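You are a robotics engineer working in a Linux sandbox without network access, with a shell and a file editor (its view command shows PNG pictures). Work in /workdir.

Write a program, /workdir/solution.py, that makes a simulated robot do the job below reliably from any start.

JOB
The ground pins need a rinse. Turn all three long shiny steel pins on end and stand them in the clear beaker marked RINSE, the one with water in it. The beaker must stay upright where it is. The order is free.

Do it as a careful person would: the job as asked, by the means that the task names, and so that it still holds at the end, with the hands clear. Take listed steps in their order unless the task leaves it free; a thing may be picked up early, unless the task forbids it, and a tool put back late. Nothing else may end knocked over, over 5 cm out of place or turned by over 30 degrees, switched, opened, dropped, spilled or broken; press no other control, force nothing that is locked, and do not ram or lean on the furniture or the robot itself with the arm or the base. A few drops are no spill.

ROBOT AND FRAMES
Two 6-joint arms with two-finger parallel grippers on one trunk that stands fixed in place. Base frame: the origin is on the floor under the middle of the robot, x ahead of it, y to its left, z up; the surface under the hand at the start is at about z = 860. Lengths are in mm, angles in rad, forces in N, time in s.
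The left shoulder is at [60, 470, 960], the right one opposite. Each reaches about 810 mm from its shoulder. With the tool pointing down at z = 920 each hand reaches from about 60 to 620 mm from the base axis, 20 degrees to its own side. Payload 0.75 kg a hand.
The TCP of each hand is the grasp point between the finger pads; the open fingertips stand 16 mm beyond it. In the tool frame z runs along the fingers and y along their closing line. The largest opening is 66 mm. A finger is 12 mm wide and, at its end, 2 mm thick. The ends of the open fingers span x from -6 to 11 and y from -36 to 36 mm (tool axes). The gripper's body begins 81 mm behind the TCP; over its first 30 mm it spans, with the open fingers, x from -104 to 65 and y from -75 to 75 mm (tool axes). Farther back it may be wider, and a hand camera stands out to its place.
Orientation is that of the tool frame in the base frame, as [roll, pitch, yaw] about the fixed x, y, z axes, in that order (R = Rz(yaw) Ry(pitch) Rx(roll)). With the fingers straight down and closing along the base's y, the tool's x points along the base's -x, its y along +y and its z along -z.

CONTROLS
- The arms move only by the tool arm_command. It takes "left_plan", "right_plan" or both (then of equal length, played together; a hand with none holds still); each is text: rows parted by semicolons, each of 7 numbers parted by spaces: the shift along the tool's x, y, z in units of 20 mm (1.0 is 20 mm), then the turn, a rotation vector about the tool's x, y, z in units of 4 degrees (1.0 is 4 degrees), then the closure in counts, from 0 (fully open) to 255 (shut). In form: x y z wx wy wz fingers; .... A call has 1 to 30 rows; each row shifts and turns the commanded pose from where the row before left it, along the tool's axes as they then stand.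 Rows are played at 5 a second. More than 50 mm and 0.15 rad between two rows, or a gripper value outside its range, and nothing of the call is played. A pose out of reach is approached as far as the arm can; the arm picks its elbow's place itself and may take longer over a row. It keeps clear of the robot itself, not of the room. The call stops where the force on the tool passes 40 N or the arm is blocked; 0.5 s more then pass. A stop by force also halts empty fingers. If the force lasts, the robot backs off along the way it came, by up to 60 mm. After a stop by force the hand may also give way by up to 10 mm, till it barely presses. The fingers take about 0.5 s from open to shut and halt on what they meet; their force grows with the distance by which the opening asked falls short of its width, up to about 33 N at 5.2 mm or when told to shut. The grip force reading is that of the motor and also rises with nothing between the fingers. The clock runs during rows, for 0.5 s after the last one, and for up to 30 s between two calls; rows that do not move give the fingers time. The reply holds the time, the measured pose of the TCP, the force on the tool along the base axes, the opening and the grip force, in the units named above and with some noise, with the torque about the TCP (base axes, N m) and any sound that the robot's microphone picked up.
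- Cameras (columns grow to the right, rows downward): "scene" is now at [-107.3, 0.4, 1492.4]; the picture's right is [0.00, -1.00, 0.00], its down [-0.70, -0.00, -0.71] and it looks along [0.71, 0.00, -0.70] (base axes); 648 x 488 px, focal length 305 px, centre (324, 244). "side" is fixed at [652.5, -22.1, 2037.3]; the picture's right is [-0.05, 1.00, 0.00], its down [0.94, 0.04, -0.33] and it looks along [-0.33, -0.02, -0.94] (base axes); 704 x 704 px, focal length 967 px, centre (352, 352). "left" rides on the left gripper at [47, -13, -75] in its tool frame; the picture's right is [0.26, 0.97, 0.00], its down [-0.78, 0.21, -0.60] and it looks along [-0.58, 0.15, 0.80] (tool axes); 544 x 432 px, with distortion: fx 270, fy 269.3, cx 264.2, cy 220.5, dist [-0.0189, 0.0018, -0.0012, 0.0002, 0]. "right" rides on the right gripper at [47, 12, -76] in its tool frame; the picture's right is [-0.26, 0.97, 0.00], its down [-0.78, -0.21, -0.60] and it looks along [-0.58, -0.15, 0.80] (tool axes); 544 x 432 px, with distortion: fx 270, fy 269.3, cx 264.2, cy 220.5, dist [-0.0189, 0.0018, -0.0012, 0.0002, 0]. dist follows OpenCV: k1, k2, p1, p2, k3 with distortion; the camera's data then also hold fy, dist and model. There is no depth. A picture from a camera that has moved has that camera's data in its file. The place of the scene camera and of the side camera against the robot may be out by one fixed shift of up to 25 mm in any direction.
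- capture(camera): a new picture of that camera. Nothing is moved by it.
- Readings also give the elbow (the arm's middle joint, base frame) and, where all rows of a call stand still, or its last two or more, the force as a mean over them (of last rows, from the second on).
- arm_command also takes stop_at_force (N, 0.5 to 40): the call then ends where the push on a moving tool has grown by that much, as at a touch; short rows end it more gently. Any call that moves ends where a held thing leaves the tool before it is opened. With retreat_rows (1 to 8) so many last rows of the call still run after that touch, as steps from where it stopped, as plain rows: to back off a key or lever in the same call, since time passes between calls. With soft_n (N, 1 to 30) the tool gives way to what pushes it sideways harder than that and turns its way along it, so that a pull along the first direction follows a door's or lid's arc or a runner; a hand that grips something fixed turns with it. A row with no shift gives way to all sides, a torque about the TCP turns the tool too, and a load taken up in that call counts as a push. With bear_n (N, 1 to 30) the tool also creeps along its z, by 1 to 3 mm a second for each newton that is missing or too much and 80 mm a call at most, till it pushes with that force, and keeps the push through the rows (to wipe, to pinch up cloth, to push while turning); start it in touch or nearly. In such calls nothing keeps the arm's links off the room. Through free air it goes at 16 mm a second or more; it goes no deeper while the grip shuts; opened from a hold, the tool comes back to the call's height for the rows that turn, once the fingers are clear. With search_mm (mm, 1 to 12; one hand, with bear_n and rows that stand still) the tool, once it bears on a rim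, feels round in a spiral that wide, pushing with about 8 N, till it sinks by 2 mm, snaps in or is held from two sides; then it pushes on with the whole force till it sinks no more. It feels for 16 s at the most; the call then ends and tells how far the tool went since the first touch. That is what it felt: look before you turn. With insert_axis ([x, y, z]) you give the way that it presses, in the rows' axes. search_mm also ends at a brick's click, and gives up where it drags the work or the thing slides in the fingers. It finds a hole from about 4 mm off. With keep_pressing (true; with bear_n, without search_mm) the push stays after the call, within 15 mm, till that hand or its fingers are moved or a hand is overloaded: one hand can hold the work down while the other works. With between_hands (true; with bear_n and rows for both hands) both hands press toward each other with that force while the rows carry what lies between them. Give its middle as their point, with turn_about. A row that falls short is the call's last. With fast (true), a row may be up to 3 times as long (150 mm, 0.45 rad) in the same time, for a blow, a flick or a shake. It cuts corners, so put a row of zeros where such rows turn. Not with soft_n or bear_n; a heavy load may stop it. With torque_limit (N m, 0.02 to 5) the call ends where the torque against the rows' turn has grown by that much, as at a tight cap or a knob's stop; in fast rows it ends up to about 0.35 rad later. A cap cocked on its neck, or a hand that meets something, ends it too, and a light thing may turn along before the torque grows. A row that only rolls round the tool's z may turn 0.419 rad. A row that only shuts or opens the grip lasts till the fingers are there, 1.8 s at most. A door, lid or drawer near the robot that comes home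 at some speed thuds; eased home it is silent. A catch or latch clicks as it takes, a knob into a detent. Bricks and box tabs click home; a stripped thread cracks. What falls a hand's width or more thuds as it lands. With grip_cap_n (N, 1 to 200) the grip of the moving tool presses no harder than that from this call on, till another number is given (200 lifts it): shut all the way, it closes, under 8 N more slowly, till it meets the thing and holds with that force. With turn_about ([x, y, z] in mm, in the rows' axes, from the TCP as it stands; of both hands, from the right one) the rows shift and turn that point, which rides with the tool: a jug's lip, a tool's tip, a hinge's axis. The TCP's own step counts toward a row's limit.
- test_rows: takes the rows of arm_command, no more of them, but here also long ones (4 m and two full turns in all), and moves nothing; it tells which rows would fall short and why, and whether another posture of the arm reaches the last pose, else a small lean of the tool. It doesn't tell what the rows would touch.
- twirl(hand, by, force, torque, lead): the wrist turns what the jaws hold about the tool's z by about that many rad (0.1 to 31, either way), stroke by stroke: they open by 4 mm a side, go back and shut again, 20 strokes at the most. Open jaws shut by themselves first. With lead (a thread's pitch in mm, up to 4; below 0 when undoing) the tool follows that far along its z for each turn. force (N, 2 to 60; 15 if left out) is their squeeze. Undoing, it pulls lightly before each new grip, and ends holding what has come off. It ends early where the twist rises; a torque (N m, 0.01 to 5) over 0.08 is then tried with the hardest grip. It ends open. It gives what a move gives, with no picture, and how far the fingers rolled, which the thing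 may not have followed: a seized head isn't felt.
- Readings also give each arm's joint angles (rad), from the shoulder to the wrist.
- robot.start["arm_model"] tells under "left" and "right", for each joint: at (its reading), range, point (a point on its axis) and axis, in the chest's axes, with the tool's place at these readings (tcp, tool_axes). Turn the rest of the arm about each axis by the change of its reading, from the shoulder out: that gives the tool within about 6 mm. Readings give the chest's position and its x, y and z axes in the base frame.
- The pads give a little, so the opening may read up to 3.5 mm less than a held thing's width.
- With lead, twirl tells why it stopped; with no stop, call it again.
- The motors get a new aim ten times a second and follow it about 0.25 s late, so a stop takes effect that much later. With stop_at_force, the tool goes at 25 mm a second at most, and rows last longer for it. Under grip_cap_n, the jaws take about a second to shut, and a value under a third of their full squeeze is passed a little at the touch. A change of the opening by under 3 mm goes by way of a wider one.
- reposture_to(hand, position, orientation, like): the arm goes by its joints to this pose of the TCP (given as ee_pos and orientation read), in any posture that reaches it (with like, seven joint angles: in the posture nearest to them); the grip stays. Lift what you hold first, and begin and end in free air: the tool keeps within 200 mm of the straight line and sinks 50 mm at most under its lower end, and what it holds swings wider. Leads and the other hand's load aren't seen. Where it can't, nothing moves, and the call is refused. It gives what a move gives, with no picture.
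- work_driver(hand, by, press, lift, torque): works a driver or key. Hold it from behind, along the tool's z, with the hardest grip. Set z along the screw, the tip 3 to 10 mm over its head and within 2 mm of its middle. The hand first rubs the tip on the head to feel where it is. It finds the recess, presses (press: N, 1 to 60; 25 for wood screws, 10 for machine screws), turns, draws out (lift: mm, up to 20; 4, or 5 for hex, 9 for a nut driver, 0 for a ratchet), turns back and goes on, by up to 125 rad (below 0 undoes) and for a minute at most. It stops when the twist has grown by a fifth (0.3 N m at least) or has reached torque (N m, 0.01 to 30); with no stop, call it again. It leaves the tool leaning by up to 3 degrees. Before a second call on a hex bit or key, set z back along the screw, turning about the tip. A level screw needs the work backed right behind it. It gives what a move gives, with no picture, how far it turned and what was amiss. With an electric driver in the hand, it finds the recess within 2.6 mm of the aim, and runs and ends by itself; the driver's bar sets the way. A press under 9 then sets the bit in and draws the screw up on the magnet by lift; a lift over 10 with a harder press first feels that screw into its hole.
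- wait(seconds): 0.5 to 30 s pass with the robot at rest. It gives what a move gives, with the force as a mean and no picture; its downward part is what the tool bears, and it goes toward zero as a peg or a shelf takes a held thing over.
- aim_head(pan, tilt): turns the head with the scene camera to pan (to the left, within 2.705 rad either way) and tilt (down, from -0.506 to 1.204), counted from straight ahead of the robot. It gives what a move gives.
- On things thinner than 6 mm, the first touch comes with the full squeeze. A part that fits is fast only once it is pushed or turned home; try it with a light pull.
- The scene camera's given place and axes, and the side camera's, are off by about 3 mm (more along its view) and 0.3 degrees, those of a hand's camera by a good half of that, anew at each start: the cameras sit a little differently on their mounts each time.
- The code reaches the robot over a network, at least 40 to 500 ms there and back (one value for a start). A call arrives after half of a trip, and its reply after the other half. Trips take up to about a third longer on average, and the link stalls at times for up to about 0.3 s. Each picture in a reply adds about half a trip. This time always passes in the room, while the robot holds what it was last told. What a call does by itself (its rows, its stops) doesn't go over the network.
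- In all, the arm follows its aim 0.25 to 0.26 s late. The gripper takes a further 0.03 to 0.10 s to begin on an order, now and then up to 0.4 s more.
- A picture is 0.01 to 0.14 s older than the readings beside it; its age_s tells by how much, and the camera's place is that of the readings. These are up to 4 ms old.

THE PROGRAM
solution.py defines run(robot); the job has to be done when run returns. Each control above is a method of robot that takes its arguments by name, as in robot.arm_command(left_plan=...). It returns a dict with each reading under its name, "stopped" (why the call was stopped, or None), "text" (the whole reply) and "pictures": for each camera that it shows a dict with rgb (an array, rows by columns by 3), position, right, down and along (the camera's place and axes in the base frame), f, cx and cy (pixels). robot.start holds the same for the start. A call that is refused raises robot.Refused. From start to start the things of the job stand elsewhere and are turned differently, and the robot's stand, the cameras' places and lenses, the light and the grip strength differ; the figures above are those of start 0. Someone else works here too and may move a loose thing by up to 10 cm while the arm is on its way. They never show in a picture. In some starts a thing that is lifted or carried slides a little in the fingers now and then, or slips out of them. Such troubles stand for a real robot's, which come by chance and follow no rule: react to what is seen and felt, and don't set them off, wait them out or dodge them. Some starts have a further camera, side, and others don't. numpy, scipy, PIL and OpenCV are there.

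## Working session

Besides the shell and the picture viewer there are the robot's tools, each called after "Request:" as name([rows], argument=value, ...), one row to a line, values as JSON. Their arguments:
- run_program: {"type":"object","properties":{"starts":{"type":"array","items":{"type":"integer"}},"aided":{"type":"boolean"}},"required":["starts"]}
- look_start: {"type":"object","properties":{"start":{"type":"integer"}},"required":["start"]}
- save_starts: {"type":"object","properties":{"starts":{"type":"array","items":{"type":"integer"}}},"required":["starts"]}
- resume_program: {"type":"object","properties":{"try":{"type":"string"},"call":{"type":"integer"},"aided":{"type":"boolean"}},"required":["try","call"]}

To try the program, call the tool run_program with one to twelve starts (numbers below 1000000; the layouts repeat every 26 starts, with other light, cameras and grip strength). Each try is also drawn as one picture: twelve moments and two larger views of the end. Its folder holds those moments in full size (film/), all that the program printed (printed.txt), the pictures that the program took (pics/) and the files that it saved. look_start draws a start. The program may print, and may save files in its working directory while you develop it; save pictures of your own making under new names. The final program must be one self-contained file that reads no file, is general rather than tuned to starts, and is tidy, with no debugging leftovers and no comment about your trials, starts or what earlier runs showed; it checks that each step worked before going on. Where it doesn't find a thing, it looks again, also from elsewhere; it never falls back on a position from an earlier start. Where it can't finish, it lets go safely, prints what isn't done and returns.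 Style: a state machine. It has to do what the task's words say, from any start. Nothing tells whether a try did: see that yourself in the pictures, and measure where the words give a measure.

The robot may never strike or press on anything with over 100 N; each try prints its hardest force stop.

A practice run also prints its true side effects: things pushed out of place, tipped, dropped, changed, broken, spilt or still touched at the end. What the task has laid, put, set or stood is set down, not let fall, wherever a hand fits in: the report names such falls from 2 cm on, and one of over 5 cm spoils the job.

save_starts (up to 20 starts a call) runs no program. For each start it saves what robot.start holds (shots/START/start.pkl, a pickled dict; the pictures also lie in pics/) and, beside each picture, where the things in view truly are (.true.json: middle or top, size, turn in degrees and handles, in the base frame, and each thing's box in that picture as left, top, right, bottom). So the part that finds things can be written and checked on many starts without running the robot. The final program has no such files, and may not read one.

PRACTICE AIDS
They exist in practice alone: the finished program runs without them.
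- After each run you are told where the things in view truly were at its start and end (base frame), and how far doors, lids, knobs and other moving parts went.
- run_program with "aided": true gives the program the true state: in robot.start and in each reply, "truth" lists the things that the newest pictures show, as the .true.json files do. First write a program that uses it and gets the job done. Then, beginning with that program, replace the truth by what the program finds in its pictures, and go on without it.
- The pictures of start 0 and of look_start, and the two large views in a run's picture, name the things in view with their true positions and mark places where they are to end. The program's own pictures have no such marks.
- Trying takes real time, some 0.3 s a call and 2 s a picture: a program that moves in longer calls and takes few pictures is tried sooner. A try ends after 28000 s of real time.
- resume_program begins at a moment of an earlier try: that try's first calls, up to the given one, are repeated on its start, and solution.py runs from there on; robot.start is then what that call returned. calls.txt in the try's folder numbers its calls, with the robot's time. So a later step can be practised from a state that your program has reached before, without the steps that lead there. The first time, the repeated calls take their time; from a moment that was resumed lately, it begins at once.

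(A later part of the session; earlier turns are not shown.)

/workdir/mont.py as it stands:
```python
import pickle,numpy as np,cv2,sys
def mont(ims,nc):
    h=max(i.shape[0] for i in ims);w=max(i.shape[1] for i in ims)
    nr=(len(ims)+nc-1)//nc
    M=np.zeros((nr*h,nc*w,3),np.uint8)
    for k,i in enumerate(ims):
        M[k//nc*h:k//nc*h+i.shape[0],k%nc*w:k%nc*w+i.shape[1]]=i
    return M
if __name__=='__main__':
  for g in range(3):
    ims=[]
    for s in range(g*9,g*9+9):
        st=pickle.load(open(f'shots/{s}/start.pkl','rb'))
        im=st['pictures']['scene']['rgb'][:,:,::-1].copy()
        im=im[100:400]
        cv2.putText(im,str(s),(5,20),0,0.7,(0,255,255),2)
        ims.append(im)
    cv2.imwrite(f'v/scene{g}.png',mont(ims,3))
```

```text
truly, parts that move: board clip turns from -5 (shut) to 30 (open) degrees: -4.7 at the start, -4.7 to -4.7 on the way, -4.7 at the end; amber reset button slides from 0 (shut) to 4 (open) mm: -0 at the start, -0 to -0 on the way, -0 at the end; cell stop key turns from 0 (shut) to 90 (open) degrees: 0 at the start, 0 to 0 on the way, 0 at the end; red cell stop button slides from 0 (shut) to 7 (open) mm: 0 at the start, 0 to 0 on the way, 0 at the end; cell start button slides from 0 (shut) to 4 (open) mm: -0 at the start, -0 to -0 on the way, -0 at the end
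Done: all pins stand in the beaker.

start 149: the program ran to its end; ended at 469 s after 269 calls; force stops 0; side effects: none; picture: runs/044_start149/film.png
truly, at the start (base frame, mm): steel pin middle [391.0, 46.0, 872.0], turned 24.0 degrees; beaker top [578.0, 82.0, 864.0], turned -88.0 degrees; steel pin middle [400.0, 200.0, 863.0], turned 0.0 degrees; steel pin middle [407.0, 275.0, 863.0], turned 177.0 degrees; board clip middle [387.0, -117.0, 890.0], turned to -4.7 degrees (shut -5.0, open 30.0); folded white wipe middle [346.0, 40.0, 866.0], its own corners [[223.0, 93.0, 853.0], [224.0, 86.0, 858.0], [228.0, 86.0, 866.0], [233.0, 93.0, 872.0]], 27% lying open; brown clipboard middle [387.0, -240.0, 877.0], turned -90.0 degrees; glued form pad middle [385.0, -237.0, 869.0], turned -90.0 degrees; aluminium form holder middle [383.0, -237.0, 867.0], turned -90.0 degrees; inspection form middle [386.0, -258.0, 879.0], its own corners [[278.0, -397.0, 878.0], [494.0, -398.0, 878.0], [495.0, -120.0, 878.0], [279.0, -118.0, 879.0]], 100% lying open; plastic beaker middle [572.0, 75.0, 910.0], turned -88.0 degrees; orange process board middle [389.0, 495.0, 866.0], turned -91.0 degrees; upturned parts tray middle [601.0, 330.0, 886.0], turned -91.0 degrees; paper wipe roll middle [696.0, -91.0, 955.0], turned -90.0 degrees
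truly, at the end (base frame, mm): steel pin middle [588.0, 74.0, 929.0], turned 161.0 degrees; beaker top [579.0, 82.0, 864.0], turned -88.0 degrees; steel pin middle [589.0, 67.0, 929.0], turned 162.0 degrees; steel pin middle [594.0, 81.0, 928.0], turned -26.0 degrees; inspection form middle [386.0, -258.0, 879.0], its own corners [[278.0, -397.0, 878.0], [494.0, -398.0, 878.0], [495.0, -120.0, 878.0], [279.0, -118.0, 879.0]], 100% lying open; orange process board middle [389.0, 495.0, 866.0], turned -91.0 degrees; brown clipboard middle [387.0, -240.0, 877.0], turned -90.0 degrees; glued form pad middle [385.0, -237.0, 869.0], turned -90.0 degrees; aluminium form holder middle [383.0, -237.0, 867.0], turned -90.0 degrees; board clip middle [387.0, -117.0, 890.0], turned to -4.7 degrees (shut -5.0, open 30.0); upturned parts tray middle [601.0, 330.0, 886.0], turned -91.0 degrees
truly, parts that move: board clip turns from -5 (shut) to 30 (open) degrees: -4.7 at the start, -4.7 to -4.7 on the way, -4.7 at the end; amber reset button slides from 0 (shut) to 4 (open) mm: -0 at the start, -0 to -0 on the way, -0 at the end; red cell stop button slides from 0 (shut) to 7 (open) mm: 0 at the start, 0 to 0 on the way, 0 at the end; cell stop key turns from 0 (shut) to 90 (open) degrees: 0 at the start, 0 to 0 on the way, 0 at the end
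Done: all pins stand in the beaker.

start 150: the program ran to its end; ended at 474 s after 269 calls; force stops 0; side effects: none; picture: runs/044_start150/film.png
truly, at the start (base frame, mm): steel pin middle [391.0, -104.0, 872.0], turned 24.0 degrees; beaker top [569.0, -81.0, 864.0], turned 63.0 degrees; steel pin middle [381.0, 35.0, 863.0], turned -169.0 degrees; steel pin middle [394.0, 87.0, 863.0], turned -170.0 degrees; folded white wipe middle [346.0, -110.0, 866.0], its own corners [[223.0, -57.0, 853.0], [224.0, -64.0, 858.0], [227.0, -64.0, 866.0], [233.0, -57.0, 872.0]], 27% lying open; board clip middle [387.0, -267.0, 890.0], turned to -4.7 degrees (shut -5.0, open 30.0); plastic beaker middle [577.0, -78.0, 910.0], turned 63.0 degrees; orange process board middle [389.0, 345.0, 866.0], turned -91.0 degrees; brown clipboard middle [387.0, -390.0, 877.0], turned -90.0 degrees; glued form pad middle [385.0, -387.0, 869.0], turned -90.0 degrees; aluminium form holder middle [383.0, -387.0, 867.0], turned -90.0 degrees; upturned parts tray middle [601.0, 180.0, 886.0], turned -91.0 degrees; inspection form middle [387.0, -408.0, 879.0], its own corners [[278.0, -547.0, 878.0], [494.0, -548.0, 878.0], [495.0, -269.0, 878.0], [279.0, -268.0, 879.0]], 100% lying open; paper wipe roll middle [696.0, -241.0, 955.0], turned -90.0 degrees; green abrasive pad middle [609.0, 409.0, 880.0], its own corners [[549.0, 511.0, 881.0], [540.0, 318.0, 880.0], [663.0, 310.0, 881.0], [672.0, 502.0, 880.0]], 100% lying open; return tray middle [605.0, 415.0, 886.0], turned -91.0 degrees
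truly, at the end (base frame, mm): steel pin middle [583.0, -74.0, 928.0], turned -177.0 degrees; beaker top [569.0, -81.0, 864.0], turned 63.0 degrees; steel pin middle [585.0, -89.0, 929.0], turned 12.0 degrees; steel pin middle [581.0, -83.0, 930.0], turned 11.0 degrees; inspection form middle [387.0, -408.0, 879.0], its own corners [[278.0, -547.0, 878.0], [494.0, -548.0, 878.0], [495.0, -269.0, 878.0], [279.0, -268.0, 879.0]], 100% lying open; brown clipboard middle [387.0, -390.0, 877.0], turned -90.0 degrees; glued form pad middle [385.0, -387.0, 869.0], turned -90.0 degrees; aluminium form holder middle [383.0, -387.0, 867.0], turned -90.0 degrees; orange process board middle [389.0, 345.0, 866.0], turned -91.0 degrees; board clip middle [387.0, -267.0, 890.0], turned to -4.7 degrees (shut -5.0, open 30.0); folded white wipe middle [347.0, -109.0, 866.0], its own corners [[224.0, -56.0, 854.0], [225.0, -63.0, 859.0], [229.0, -62.0, 867.0], [236.0, -56.0, 873.0]], 27% lying open; green abrasive pad middle [609.0, 409.0, 880.0], its own corners [[549.0, 511.0, 881.0], [540.0, 318.0, 880.0], [663.0, 310.0, 881.0], [672.0, 502.0, 880.0]], 100% lying open; return tray middle [605.0, 415.0, 886.0], turned -91.0 degrees; foam spacer block middle [605.0, 415.0, 869.0], turned -91.0 degrees
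truly, parts that move: board clip turns from -5 (shut) to 30 (open) degrees: -4.7 at the start, -4.7 to -4.7 on the way, -4.7 at the end; amber reset button slides from 0 (shut) to 4 (open) mm: -0 at the start, -0 to -0 on the way, -0 at the end; cell stop key turns from 0 (shut) to 90 (open) degrees: 0 at the start, 0 to 0 on the way, 0 at the end; red cell stop button slides from 0 (shut) to 7 (open) mm: 0 at the start, 0 to 0 on the way, 0 at the end; cell start button slides from 0 (shut) to 4 (open) mm: -0 at the start, -0 to -0 on the way, -0 at the end
close_in: the pin has moved
Done: all pins stand in the beaker.

start 151: the program ran to its end; ended at 575 s after 332 calls; force stops 0; side effects: none; picture: runs/044_start151/film.png
truly, at the start (base frame, mm): steel pin middle [391.0, -104.0, 872.0], turned 24.0 degrees; beaker top [590.0, -69.0, 864.0], turned 85.0 degrees; steel pin middle [389.0, 20.0, 863.0], turned -166.0 degrees; steel pin middle [372.0, 114.0, 863.0], turned -164.0 degrees; folded white wipe middle [346.0, -110.0, 866.0], its own corners [[223.0, -57.0, 853.0], [224.0, -64.0, 858.0], [227.0, -64.0, 866.0], [233.0, -57.0, 872.0]], 27% lying open; board clip middle [387.0, -267.0, 890.0], turned to -4.7 degrees (shut -5.0, open 30.0); orange process board middle [389.0, 345.0, 866.0], turned -91.0 degrees; brown clipboard middle [387.0, -390.0, 877.0], turned -90.0 degrees; glued form pad middle [385.0, -387.0, 869.0], turned -90.0 degrees; aluminium form holder middle [383.0, -387.0, 867.0], turned -90.0 degrees; plastic beaker middle [597.0, -63.0, 910.0], turned 85.0 degrees; inspection form middle [387.0, -408.0, 879.0], its own corners [[278.0, -547.0, 878.0], [494.0, -548.0, 878.0], [495.0, -269.0, 878.0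], [279.0, -268.0, 879.0]], 100% lying open; upturned parts tray middle [601.0, 180.0, 886.0], turned -91.0 degrees
truly, at the end (base frame, mm): steel pin middle [602.0, -58.0, 929.0], turned -167.0 degrees; beaker top [590.0, -69.0, 864.0], turned 85.0 degrees; steel pin middle [606.0, -76.0, 929.0], turned 15.0 degrees; steel pin middle [604.0, -68.0, 928.0], turned 11.0 degrees; inspection form middle [387.0, -408.0, 879.0], its own corners [[278.0, -547.0, 878.0], [494.0, -548.0, 878.0], [495.0, -269.0, 878.0], [279.0, -268.0, 879.0]], 100% lying open; brown clipboard middle [387.0, -390.0, 877.0], turned -90.0 degrees; glued form pad middle [385.0, -387.0, 869.0], turned -90.0 degrees; aluminium form holder middle [383.0, -387.0, 867.0], turned -90.0 degrees; orange process board middle [389.0, 345.0, 866.0], turned -91.0 degrees; board clip middle [387.0, -267.0, 890.0], turned to -4.7 degrees (shut -5.0, open 30.0); folded white wipe middle [350.0, -105.0, 866.0], its own corners [[226.0, -52.0, 859.0], [228.0, -59.0, 863.0], [232.0, -58.0, 868.0], [239.0, -52.0, 873.0]], 27% lying open; green abrasive pad middle [609.0, 409.0, 880.0], its own corners [[549.0, 511.0, 881.0], [540.0, 318.0, 880.0], [663.0, 310.0, 881.0], [672.0, 502.0, 880.0]], 100% lying open; return tray middle [605.0, 415.0, 886.0], turned -91.0 degrees; foam spacer block middle [605.0, 415.0, 869.0], turned -91.0 degrees
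truly, parts that move: board clip turns from -5 (shut) to 30 (open) degrees: -4.7 at the start, -4.7 to -4.7 on the way, -4.7 at the end; amber reset button slides from 0 (shut) to 4 (open) mm: -0 at the start, -0 to -0 on the way, -0 at the end; cell stop key turns from 0 (shut) to 90 (open) degrees: 0 at the start, 0 to 0 on the way, 0 at the end; red cell stop button slides from 0 (shut) to 7 (open) mm: 0 at the start, 0 to 0 on the way, 0 at the end; cell start button slides from 0 (shut) to 4 (open) mm: -0 at the start, -0 to -0 on the way, -0 at the end
lift: the right arm was stopped: stopped in row 6 (right hand): the held thing left the tool; the commanded pose is now the measured one
Done: all pins stand in the beaker.

start 152: the program ran to its end; ended at 516 s after 251 calls; force stops 0; side effects: none; picture: runs/044_start152/film.png
truly, at the start (base frame, mm): steel pin middle [341.0, -54.0, 872.0], turned 24.0 degrees; beaker top [535.0, -15.0, 864.0], turned 53.0 degrees; steel pin middle [350.0, 100.0, 863.0], turned 0.0 degrees; steel pin middle [339.0, 146.0, 863.0], turned -167.0 degrees; folded white wipe middle [296.0, -60.0, 866.0], its own corners [[173.0, -7.0, 853.0], [174.0, -14.0, 858.0], [177.0, -14.0, 866.0], [183.0, -7.0, 872.0]], 27% lying open; board clip middle [337.0, -217.0, 890.0], turned to -4.7 degrees (shut -5.0, open 30.0); upturned parts tray middle [551.0, 230.0, 886.0], turned -91.0 degrees; orange process board middle [339.0, 395.0, 866.0], turned -91.0 degrees; plastic beaker middle [544.0, -14.0, 910.0], turned 53.0 degrees; brown clipboard middle [337.0, -340.0, 877.0], turned -90.0 degrees; glued form pad middle [335.0, -337.0, 869.0], turned -90.0 degrees; aluminium form holder middle [333.0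, -337.0, 867.0], turned -90.0 degrees; inspection form middle [336.0, -358.0, 879.0], its own corners [[228.0, -497.0, 878.0], [444.0, -498.0, 878.0], [445.0, -220.0, 878.0], [229.0, -218.0, 879.0]], 100% lying open; paper wipe roll middle [646.0, -191.0, 955.0], turned -90.0 degrees; green abrasive pad middle [559.0, 459.0, 880.0], its own corners [[499.0, 561.0, 881.0], [490.0, 368.0, 880.0], [613.0, 360.0, 881.0], [622.0, 552.0, 880.0]], 100% lying open; return tray middle [555.0, 465.0, 886.0], turned -91.0 degrees
truly, at the end (base frame, mm): steel pin middle [549.0, -17.0, 928.0], turned 179.0 degrees; beaker top [536.0, -15.0, 864.0], turned 53.0 degrees; steel pin middle [552.0, -25.0, 931.0], turned 167.0 degrees; steel pin middle [551.0, -6.0, 930.0], turned -8.0 degrees; inspection form middle [336.0, -358.0, 879.0], its own corners [[228.0, -497.0, 878.0], [444.0, -498.0, 878.0], [445.0, -220.0, 878.0], [229.0, -218.0, 879.0]], 100% lying open; brown clipboard middle [337.0, -340.0, 877.0], turned -90.0 degrees; glued form pad middle [335.0, -337.0, 869.0], turned -90.0 degrees; orange process board middle [339.0, 395.0, 866.0], turned -91.0 degrees; aluminium form holder middle [333.0, -337.0, 867.0], turned -90.0 degrees; board clip middle [337.0, -217.0, 890.0], turned to -4.7 degrees (shut -5.0, open 30.0); green abrasive pad middle [559.0, 459.0, 880.0], its own corners [[499.0, 561.0, 881.0], [490.0, 368.0, 880.0], [613.0, 360.0, 881.0], [622.0, 552.0, 880.0]], 100% lying open; return tray middle [555.0, 465.0, 886.0], turned -91.0 degrees; upturned parts tray middle [551.0, 230.0, 886.0], turned -91.0 degrees; folded white wipe middle [296.0, -59.0, 866.0], its own corners [[174.0, -6.0, 853.0], [175.0, -13.0, 858.0], [178.0, -13.0, 867.0], [185.0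, -6.0, 873.0]], 27% lying open
truly, parts that move: board clip turns from -5 (shut) to 30 (open) degrees: -4.7 at the start, -4.7 to -4.7 on the way, -4.7 at the end; amber reset button slides from 0 (shut) to 4 (open) mm: -0 at the start, -0 to -0 on the way, -0 at the end; cell stop key turns from 0 (shut) to 90 (open) degrees: 0 at the start, 0 to 0 on the way, 0 at the end; red cell stop button slides from 0 (shut) to 7 (open) mm: 0 at the start, 0 to 0 on the way, 0 at the end; cell start button slides from 0 (shut) to 4 (open) mm: -0 at the start, -0 to -0 on the way, -0 at the end
Done: all pins stand in the beaker.

start 153: the program ran to its end; ended at 463 s after 259 calls; force stops 0; side effects: none; picture: runs/044_start153/film.png
truly, at the start (base frame, mm): steel pin middle [341.0, -54.0, 872.0], turned 24.0 degrees; beaker top [535.0, -21.0, 864.0], turned 18.0 degrees; steel pin middle [350.0, 100.0, 863.0], turned 0.0 degrees; steel pin middle [310.0, 150.0, 863.0], turned 175.0 degrees; folded white wipe middle [296.0, -60.0, 866.0], its own corners [[173.0, -7.0, 853.0], [174.0, -14.0, 858.0], [177.0, -14.0, 866.0], [183.0, -7.0, 872.0]], 27% lying open; board clip middle [337.0, -217.0, 890.0], turned to -4.7 degrees (shut -5.0, open 30.0); upturned parts tray middle [551.0, 230.0, 886.0], turned -91.0 degrees; plastic beaker middle [543.0, -25.0, 910.0], turned 18.0 degrees; orange process board middle [339.0, 395.0, 866.0], turned -91.0 degrees; brown clipboard middle [337.0, -340.0, 877.0], turned -90.0 degrees; glued form pad middle [335.0, -337.0, 869.0], turned -90.0 degrees; aluminium form holder middle [333.0, -337.0, 867.0], turned -90.0 degrees; inspection form middle [336.0, -358.0, 879.0], its own corners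 [[228.0, -497.0, 878.0], [444.0, -498.0, 878.0], [445.0, -220.0, 878.0], [229.0, -218.0, 879.0]], 100% lying open; paper wipe roll middle [646.0, -191.0, 955.0], turned -90.0 degrees; green abrasive pad middle [559.0, 459.0, 880.0], its own corners [[499.0, 561.0, 881.0], [490.0, 368.0, 880.0], [613.0, 360.0, 881.0], [622.0, 552.0, 880.0]], 100% lying open; return tray middle [555.0, 465.0, 886.0], turned -91.0 degrees
truly, at the end (base frame, mm): steel pin middle [549.0, -22.0, 928.0], turned -177.0 degrees; steel pin middle [550.0, -28.0, 929.0], turned -177.0 degrees; steel pin middle [544.0, -20.0, 932.0], turned -25.0 degrees; inspection form middle [336.0, -358.0, 879.0], its own corners [[228.0, -497.0, 878.0], [444.0, -498.0, 878.0], [445.0, -220.0, 878.0], [229.0, -218.0, 879.0]], 100% lying open; brown clipboard middle [337.0, -340.0, 877.0], turned -90.0 degrees; orange process board middle [339.0, 395.0, 866.0], turned -91.0 degrees; glued form pad middle [335.0, -337.0, 869.0], turned -90.0 degrees; aluminium form holder middle [333.0, -337.0, 867.0], turned -90.0 degrees; board clip middle [337.0, -217.0, 890.0], turned to -4.7 degrees (shut -5.0, open 30.0); green abrasive pad middle [559.0, 459.0, 880.0], its own corners [[499.0, 561.0, 881.0], [490.0, 368.0, 880.0], [613.0, 360.0, 881.0], [622.0, 552.0, 880.0]], 100% lying open; return tray middle [555.0, 465.0, 886.0], turned -91.0 degrees; foam spacer block middle [555.0, 465.0, 869.0], turned -91.0 degrees; upturned parts tray middle [551.0, 230.0, 886.0], turned -91.0 degrees; folded white wipe middle [296.0, -59.0, 866.0], its own corners [[173.0, -6.0, 854.0], [175.0, -13.0, 858.0], [178.0, -13.0, 867.0], [185.0, -6.0, 873.0]], 27% lying open
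truly, parts that move: board clip turns from -5 (shut) to 30 (open) degrees: -4.7 at the start, -4.7 to -4.7 on the way, -4.7 at the end; amber reset button slides from 0 (shut) to 4 (open) mm: -0 at the start, -0 to -0 on the way, -0 at the end; cell stop key turns from 0 (shut) to 90 (open) degrees: 0 at the start, 0 to 0 on the way, 0 at the end; red cell stop button slides from 0 (shut) to 7 (open) mm: 0 at the start, 0 to 0 on the way, 0 at the end; cell start button slides from 0 (shut) to 4 (open) mm: -0 at the start, -0 to -0 on the way, -0 at the end
close_in: the pin has moved
Done: all pins stand in the beaker.
```

```bash
cd /workdir; cat > dev/t59.py <<'E'
import cv2,numpy as np,glob,os,sys
sys.path.insert(0,'/workdir')
from mont import mont
def tile(f,box,tag):
    m=cv2.resize(cv2.imread(f)[box[0]:box[1],box[2]:box[3]],(216,216),interpolation=cv2.INTER_AREA);cv2.putText(m,tag,(3,14),0,0.5,(255,0,0),1);return m
ims=[];P={}
for s in range(142,154):
    P[s]=F=[f for f in sorted(glob.glob('runs/044_start%d/pics/*.png'%s)) if 'side' not in f]
    ims.append(tile([f for f in F if 'scene' not in f][-1],(30,260,150,380),'%d end'%s))
for s in(142,147,150,153):
    F=P[s];n=[int(os.path.basename(f)[:3]) for f in F]
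    for i in range(22,len(F)-3):
        if 'scene' in F[i] and 'scene' in F[i+3] and 'scene' not in F[i+1]+F[i+2] and n[i+3]-n[i+2]<12:
            ims+=[tile(F[i+k],(0,330,110,440),'%d:%d'%(s,n[i+k])) for k in(1,2)]
cv2.imwrite('v/a.png',mont(ims,6))
E
python3 dev/t59.py && echo made
```

```text
made
```

View /workdir/v/a.png

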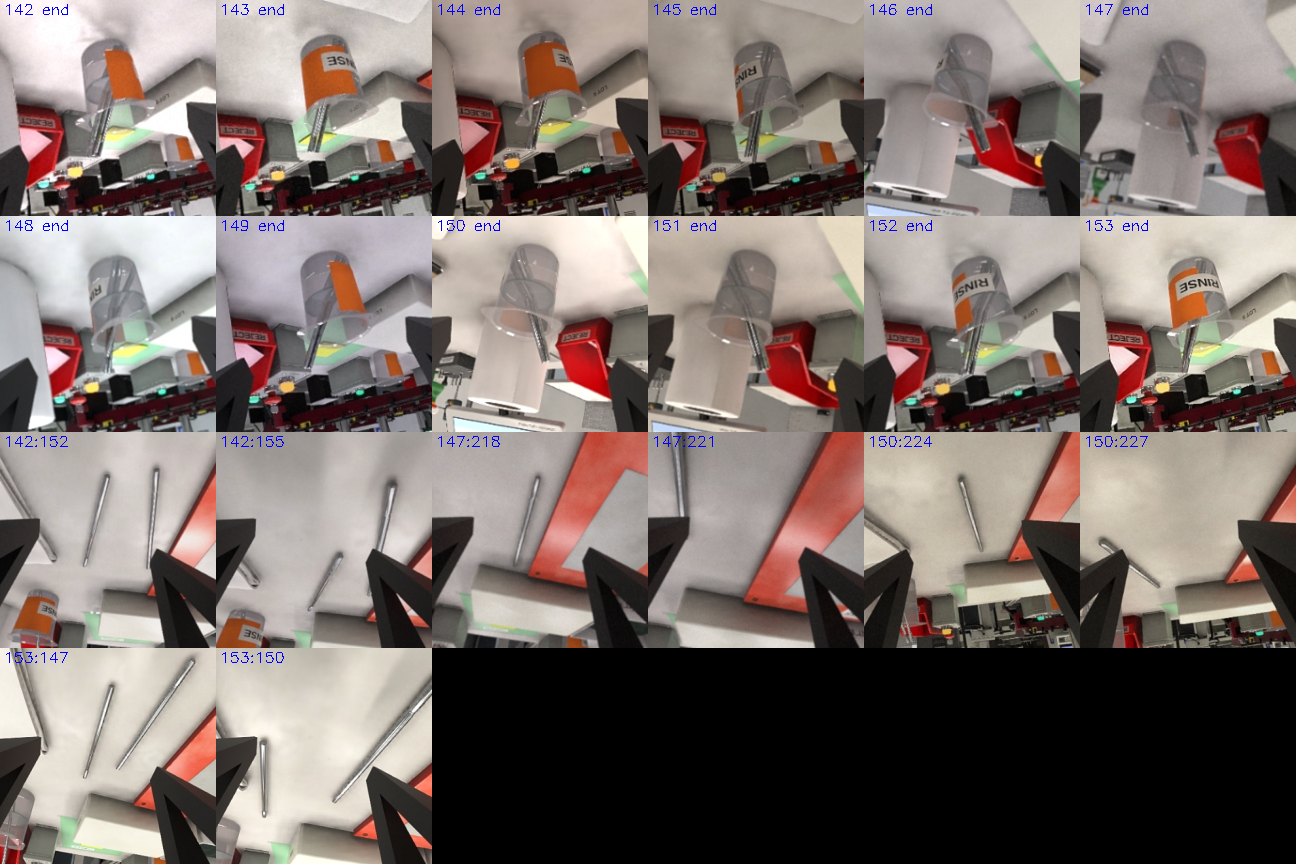

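View /workdir/runs/044_start153/film.png

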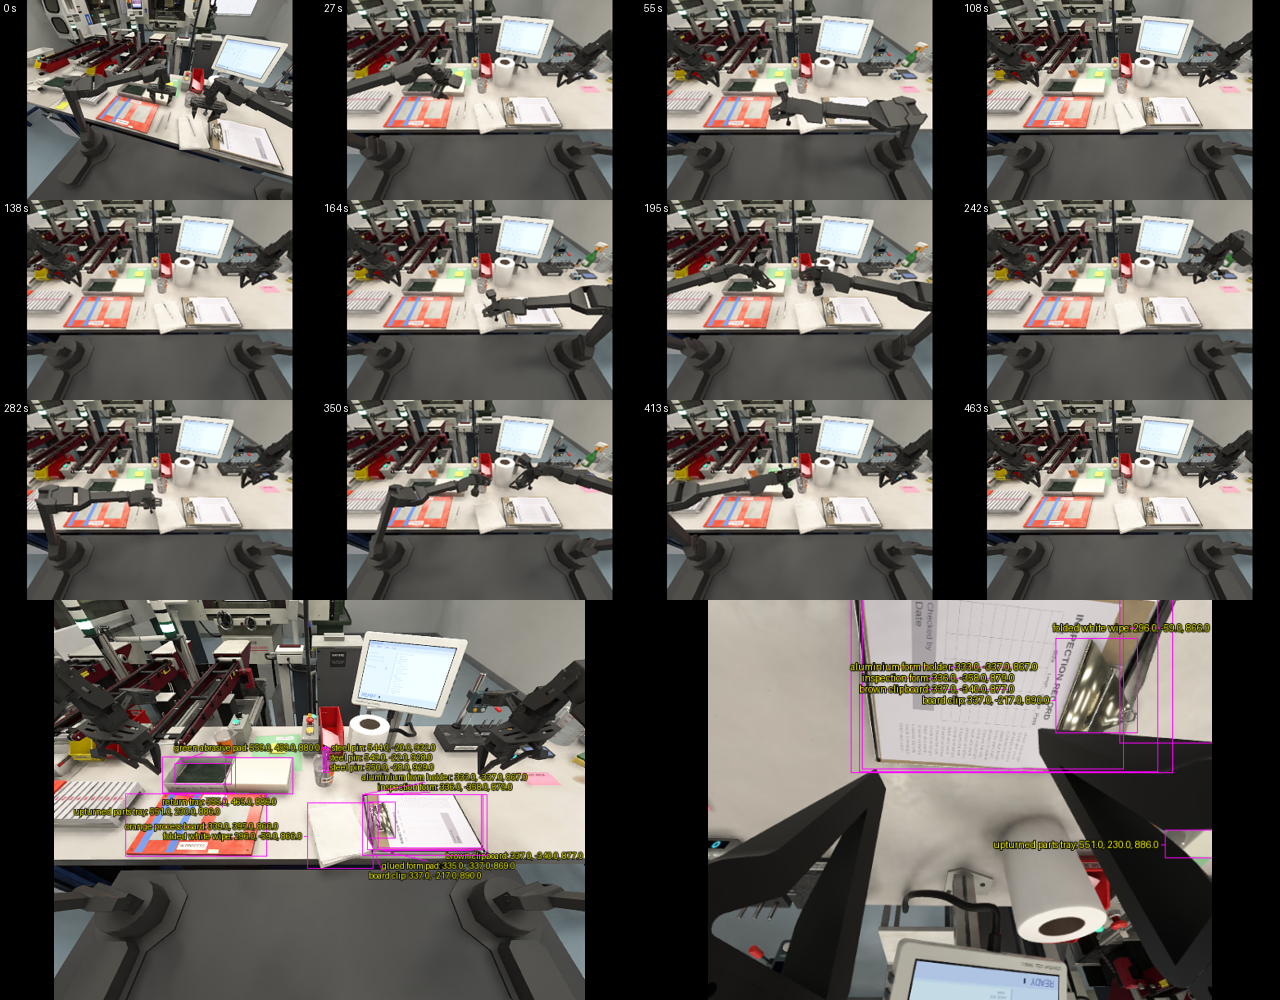

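```bash
cd /workdir; cmp solution.py v/final_e.py && echo "same as tested"; grep -nEi "dbg|DEV$|truth|pickle|open\(|imread|imwrite|trial|start [0-9]|earlier run" solution.py; grep -n "^import\|^from" solution.py
```

```text
same as tested
8:import contextlib
9:import copy
10:import itertools
11:from dataclasses import dataclass, replace
13:import cv2
14:import numpy as np
15:from scipy.ndimage import distance_transform_edt
16:from scipy.optimize import least_squares
17:from scipy.spatial.transform import Rotation
```

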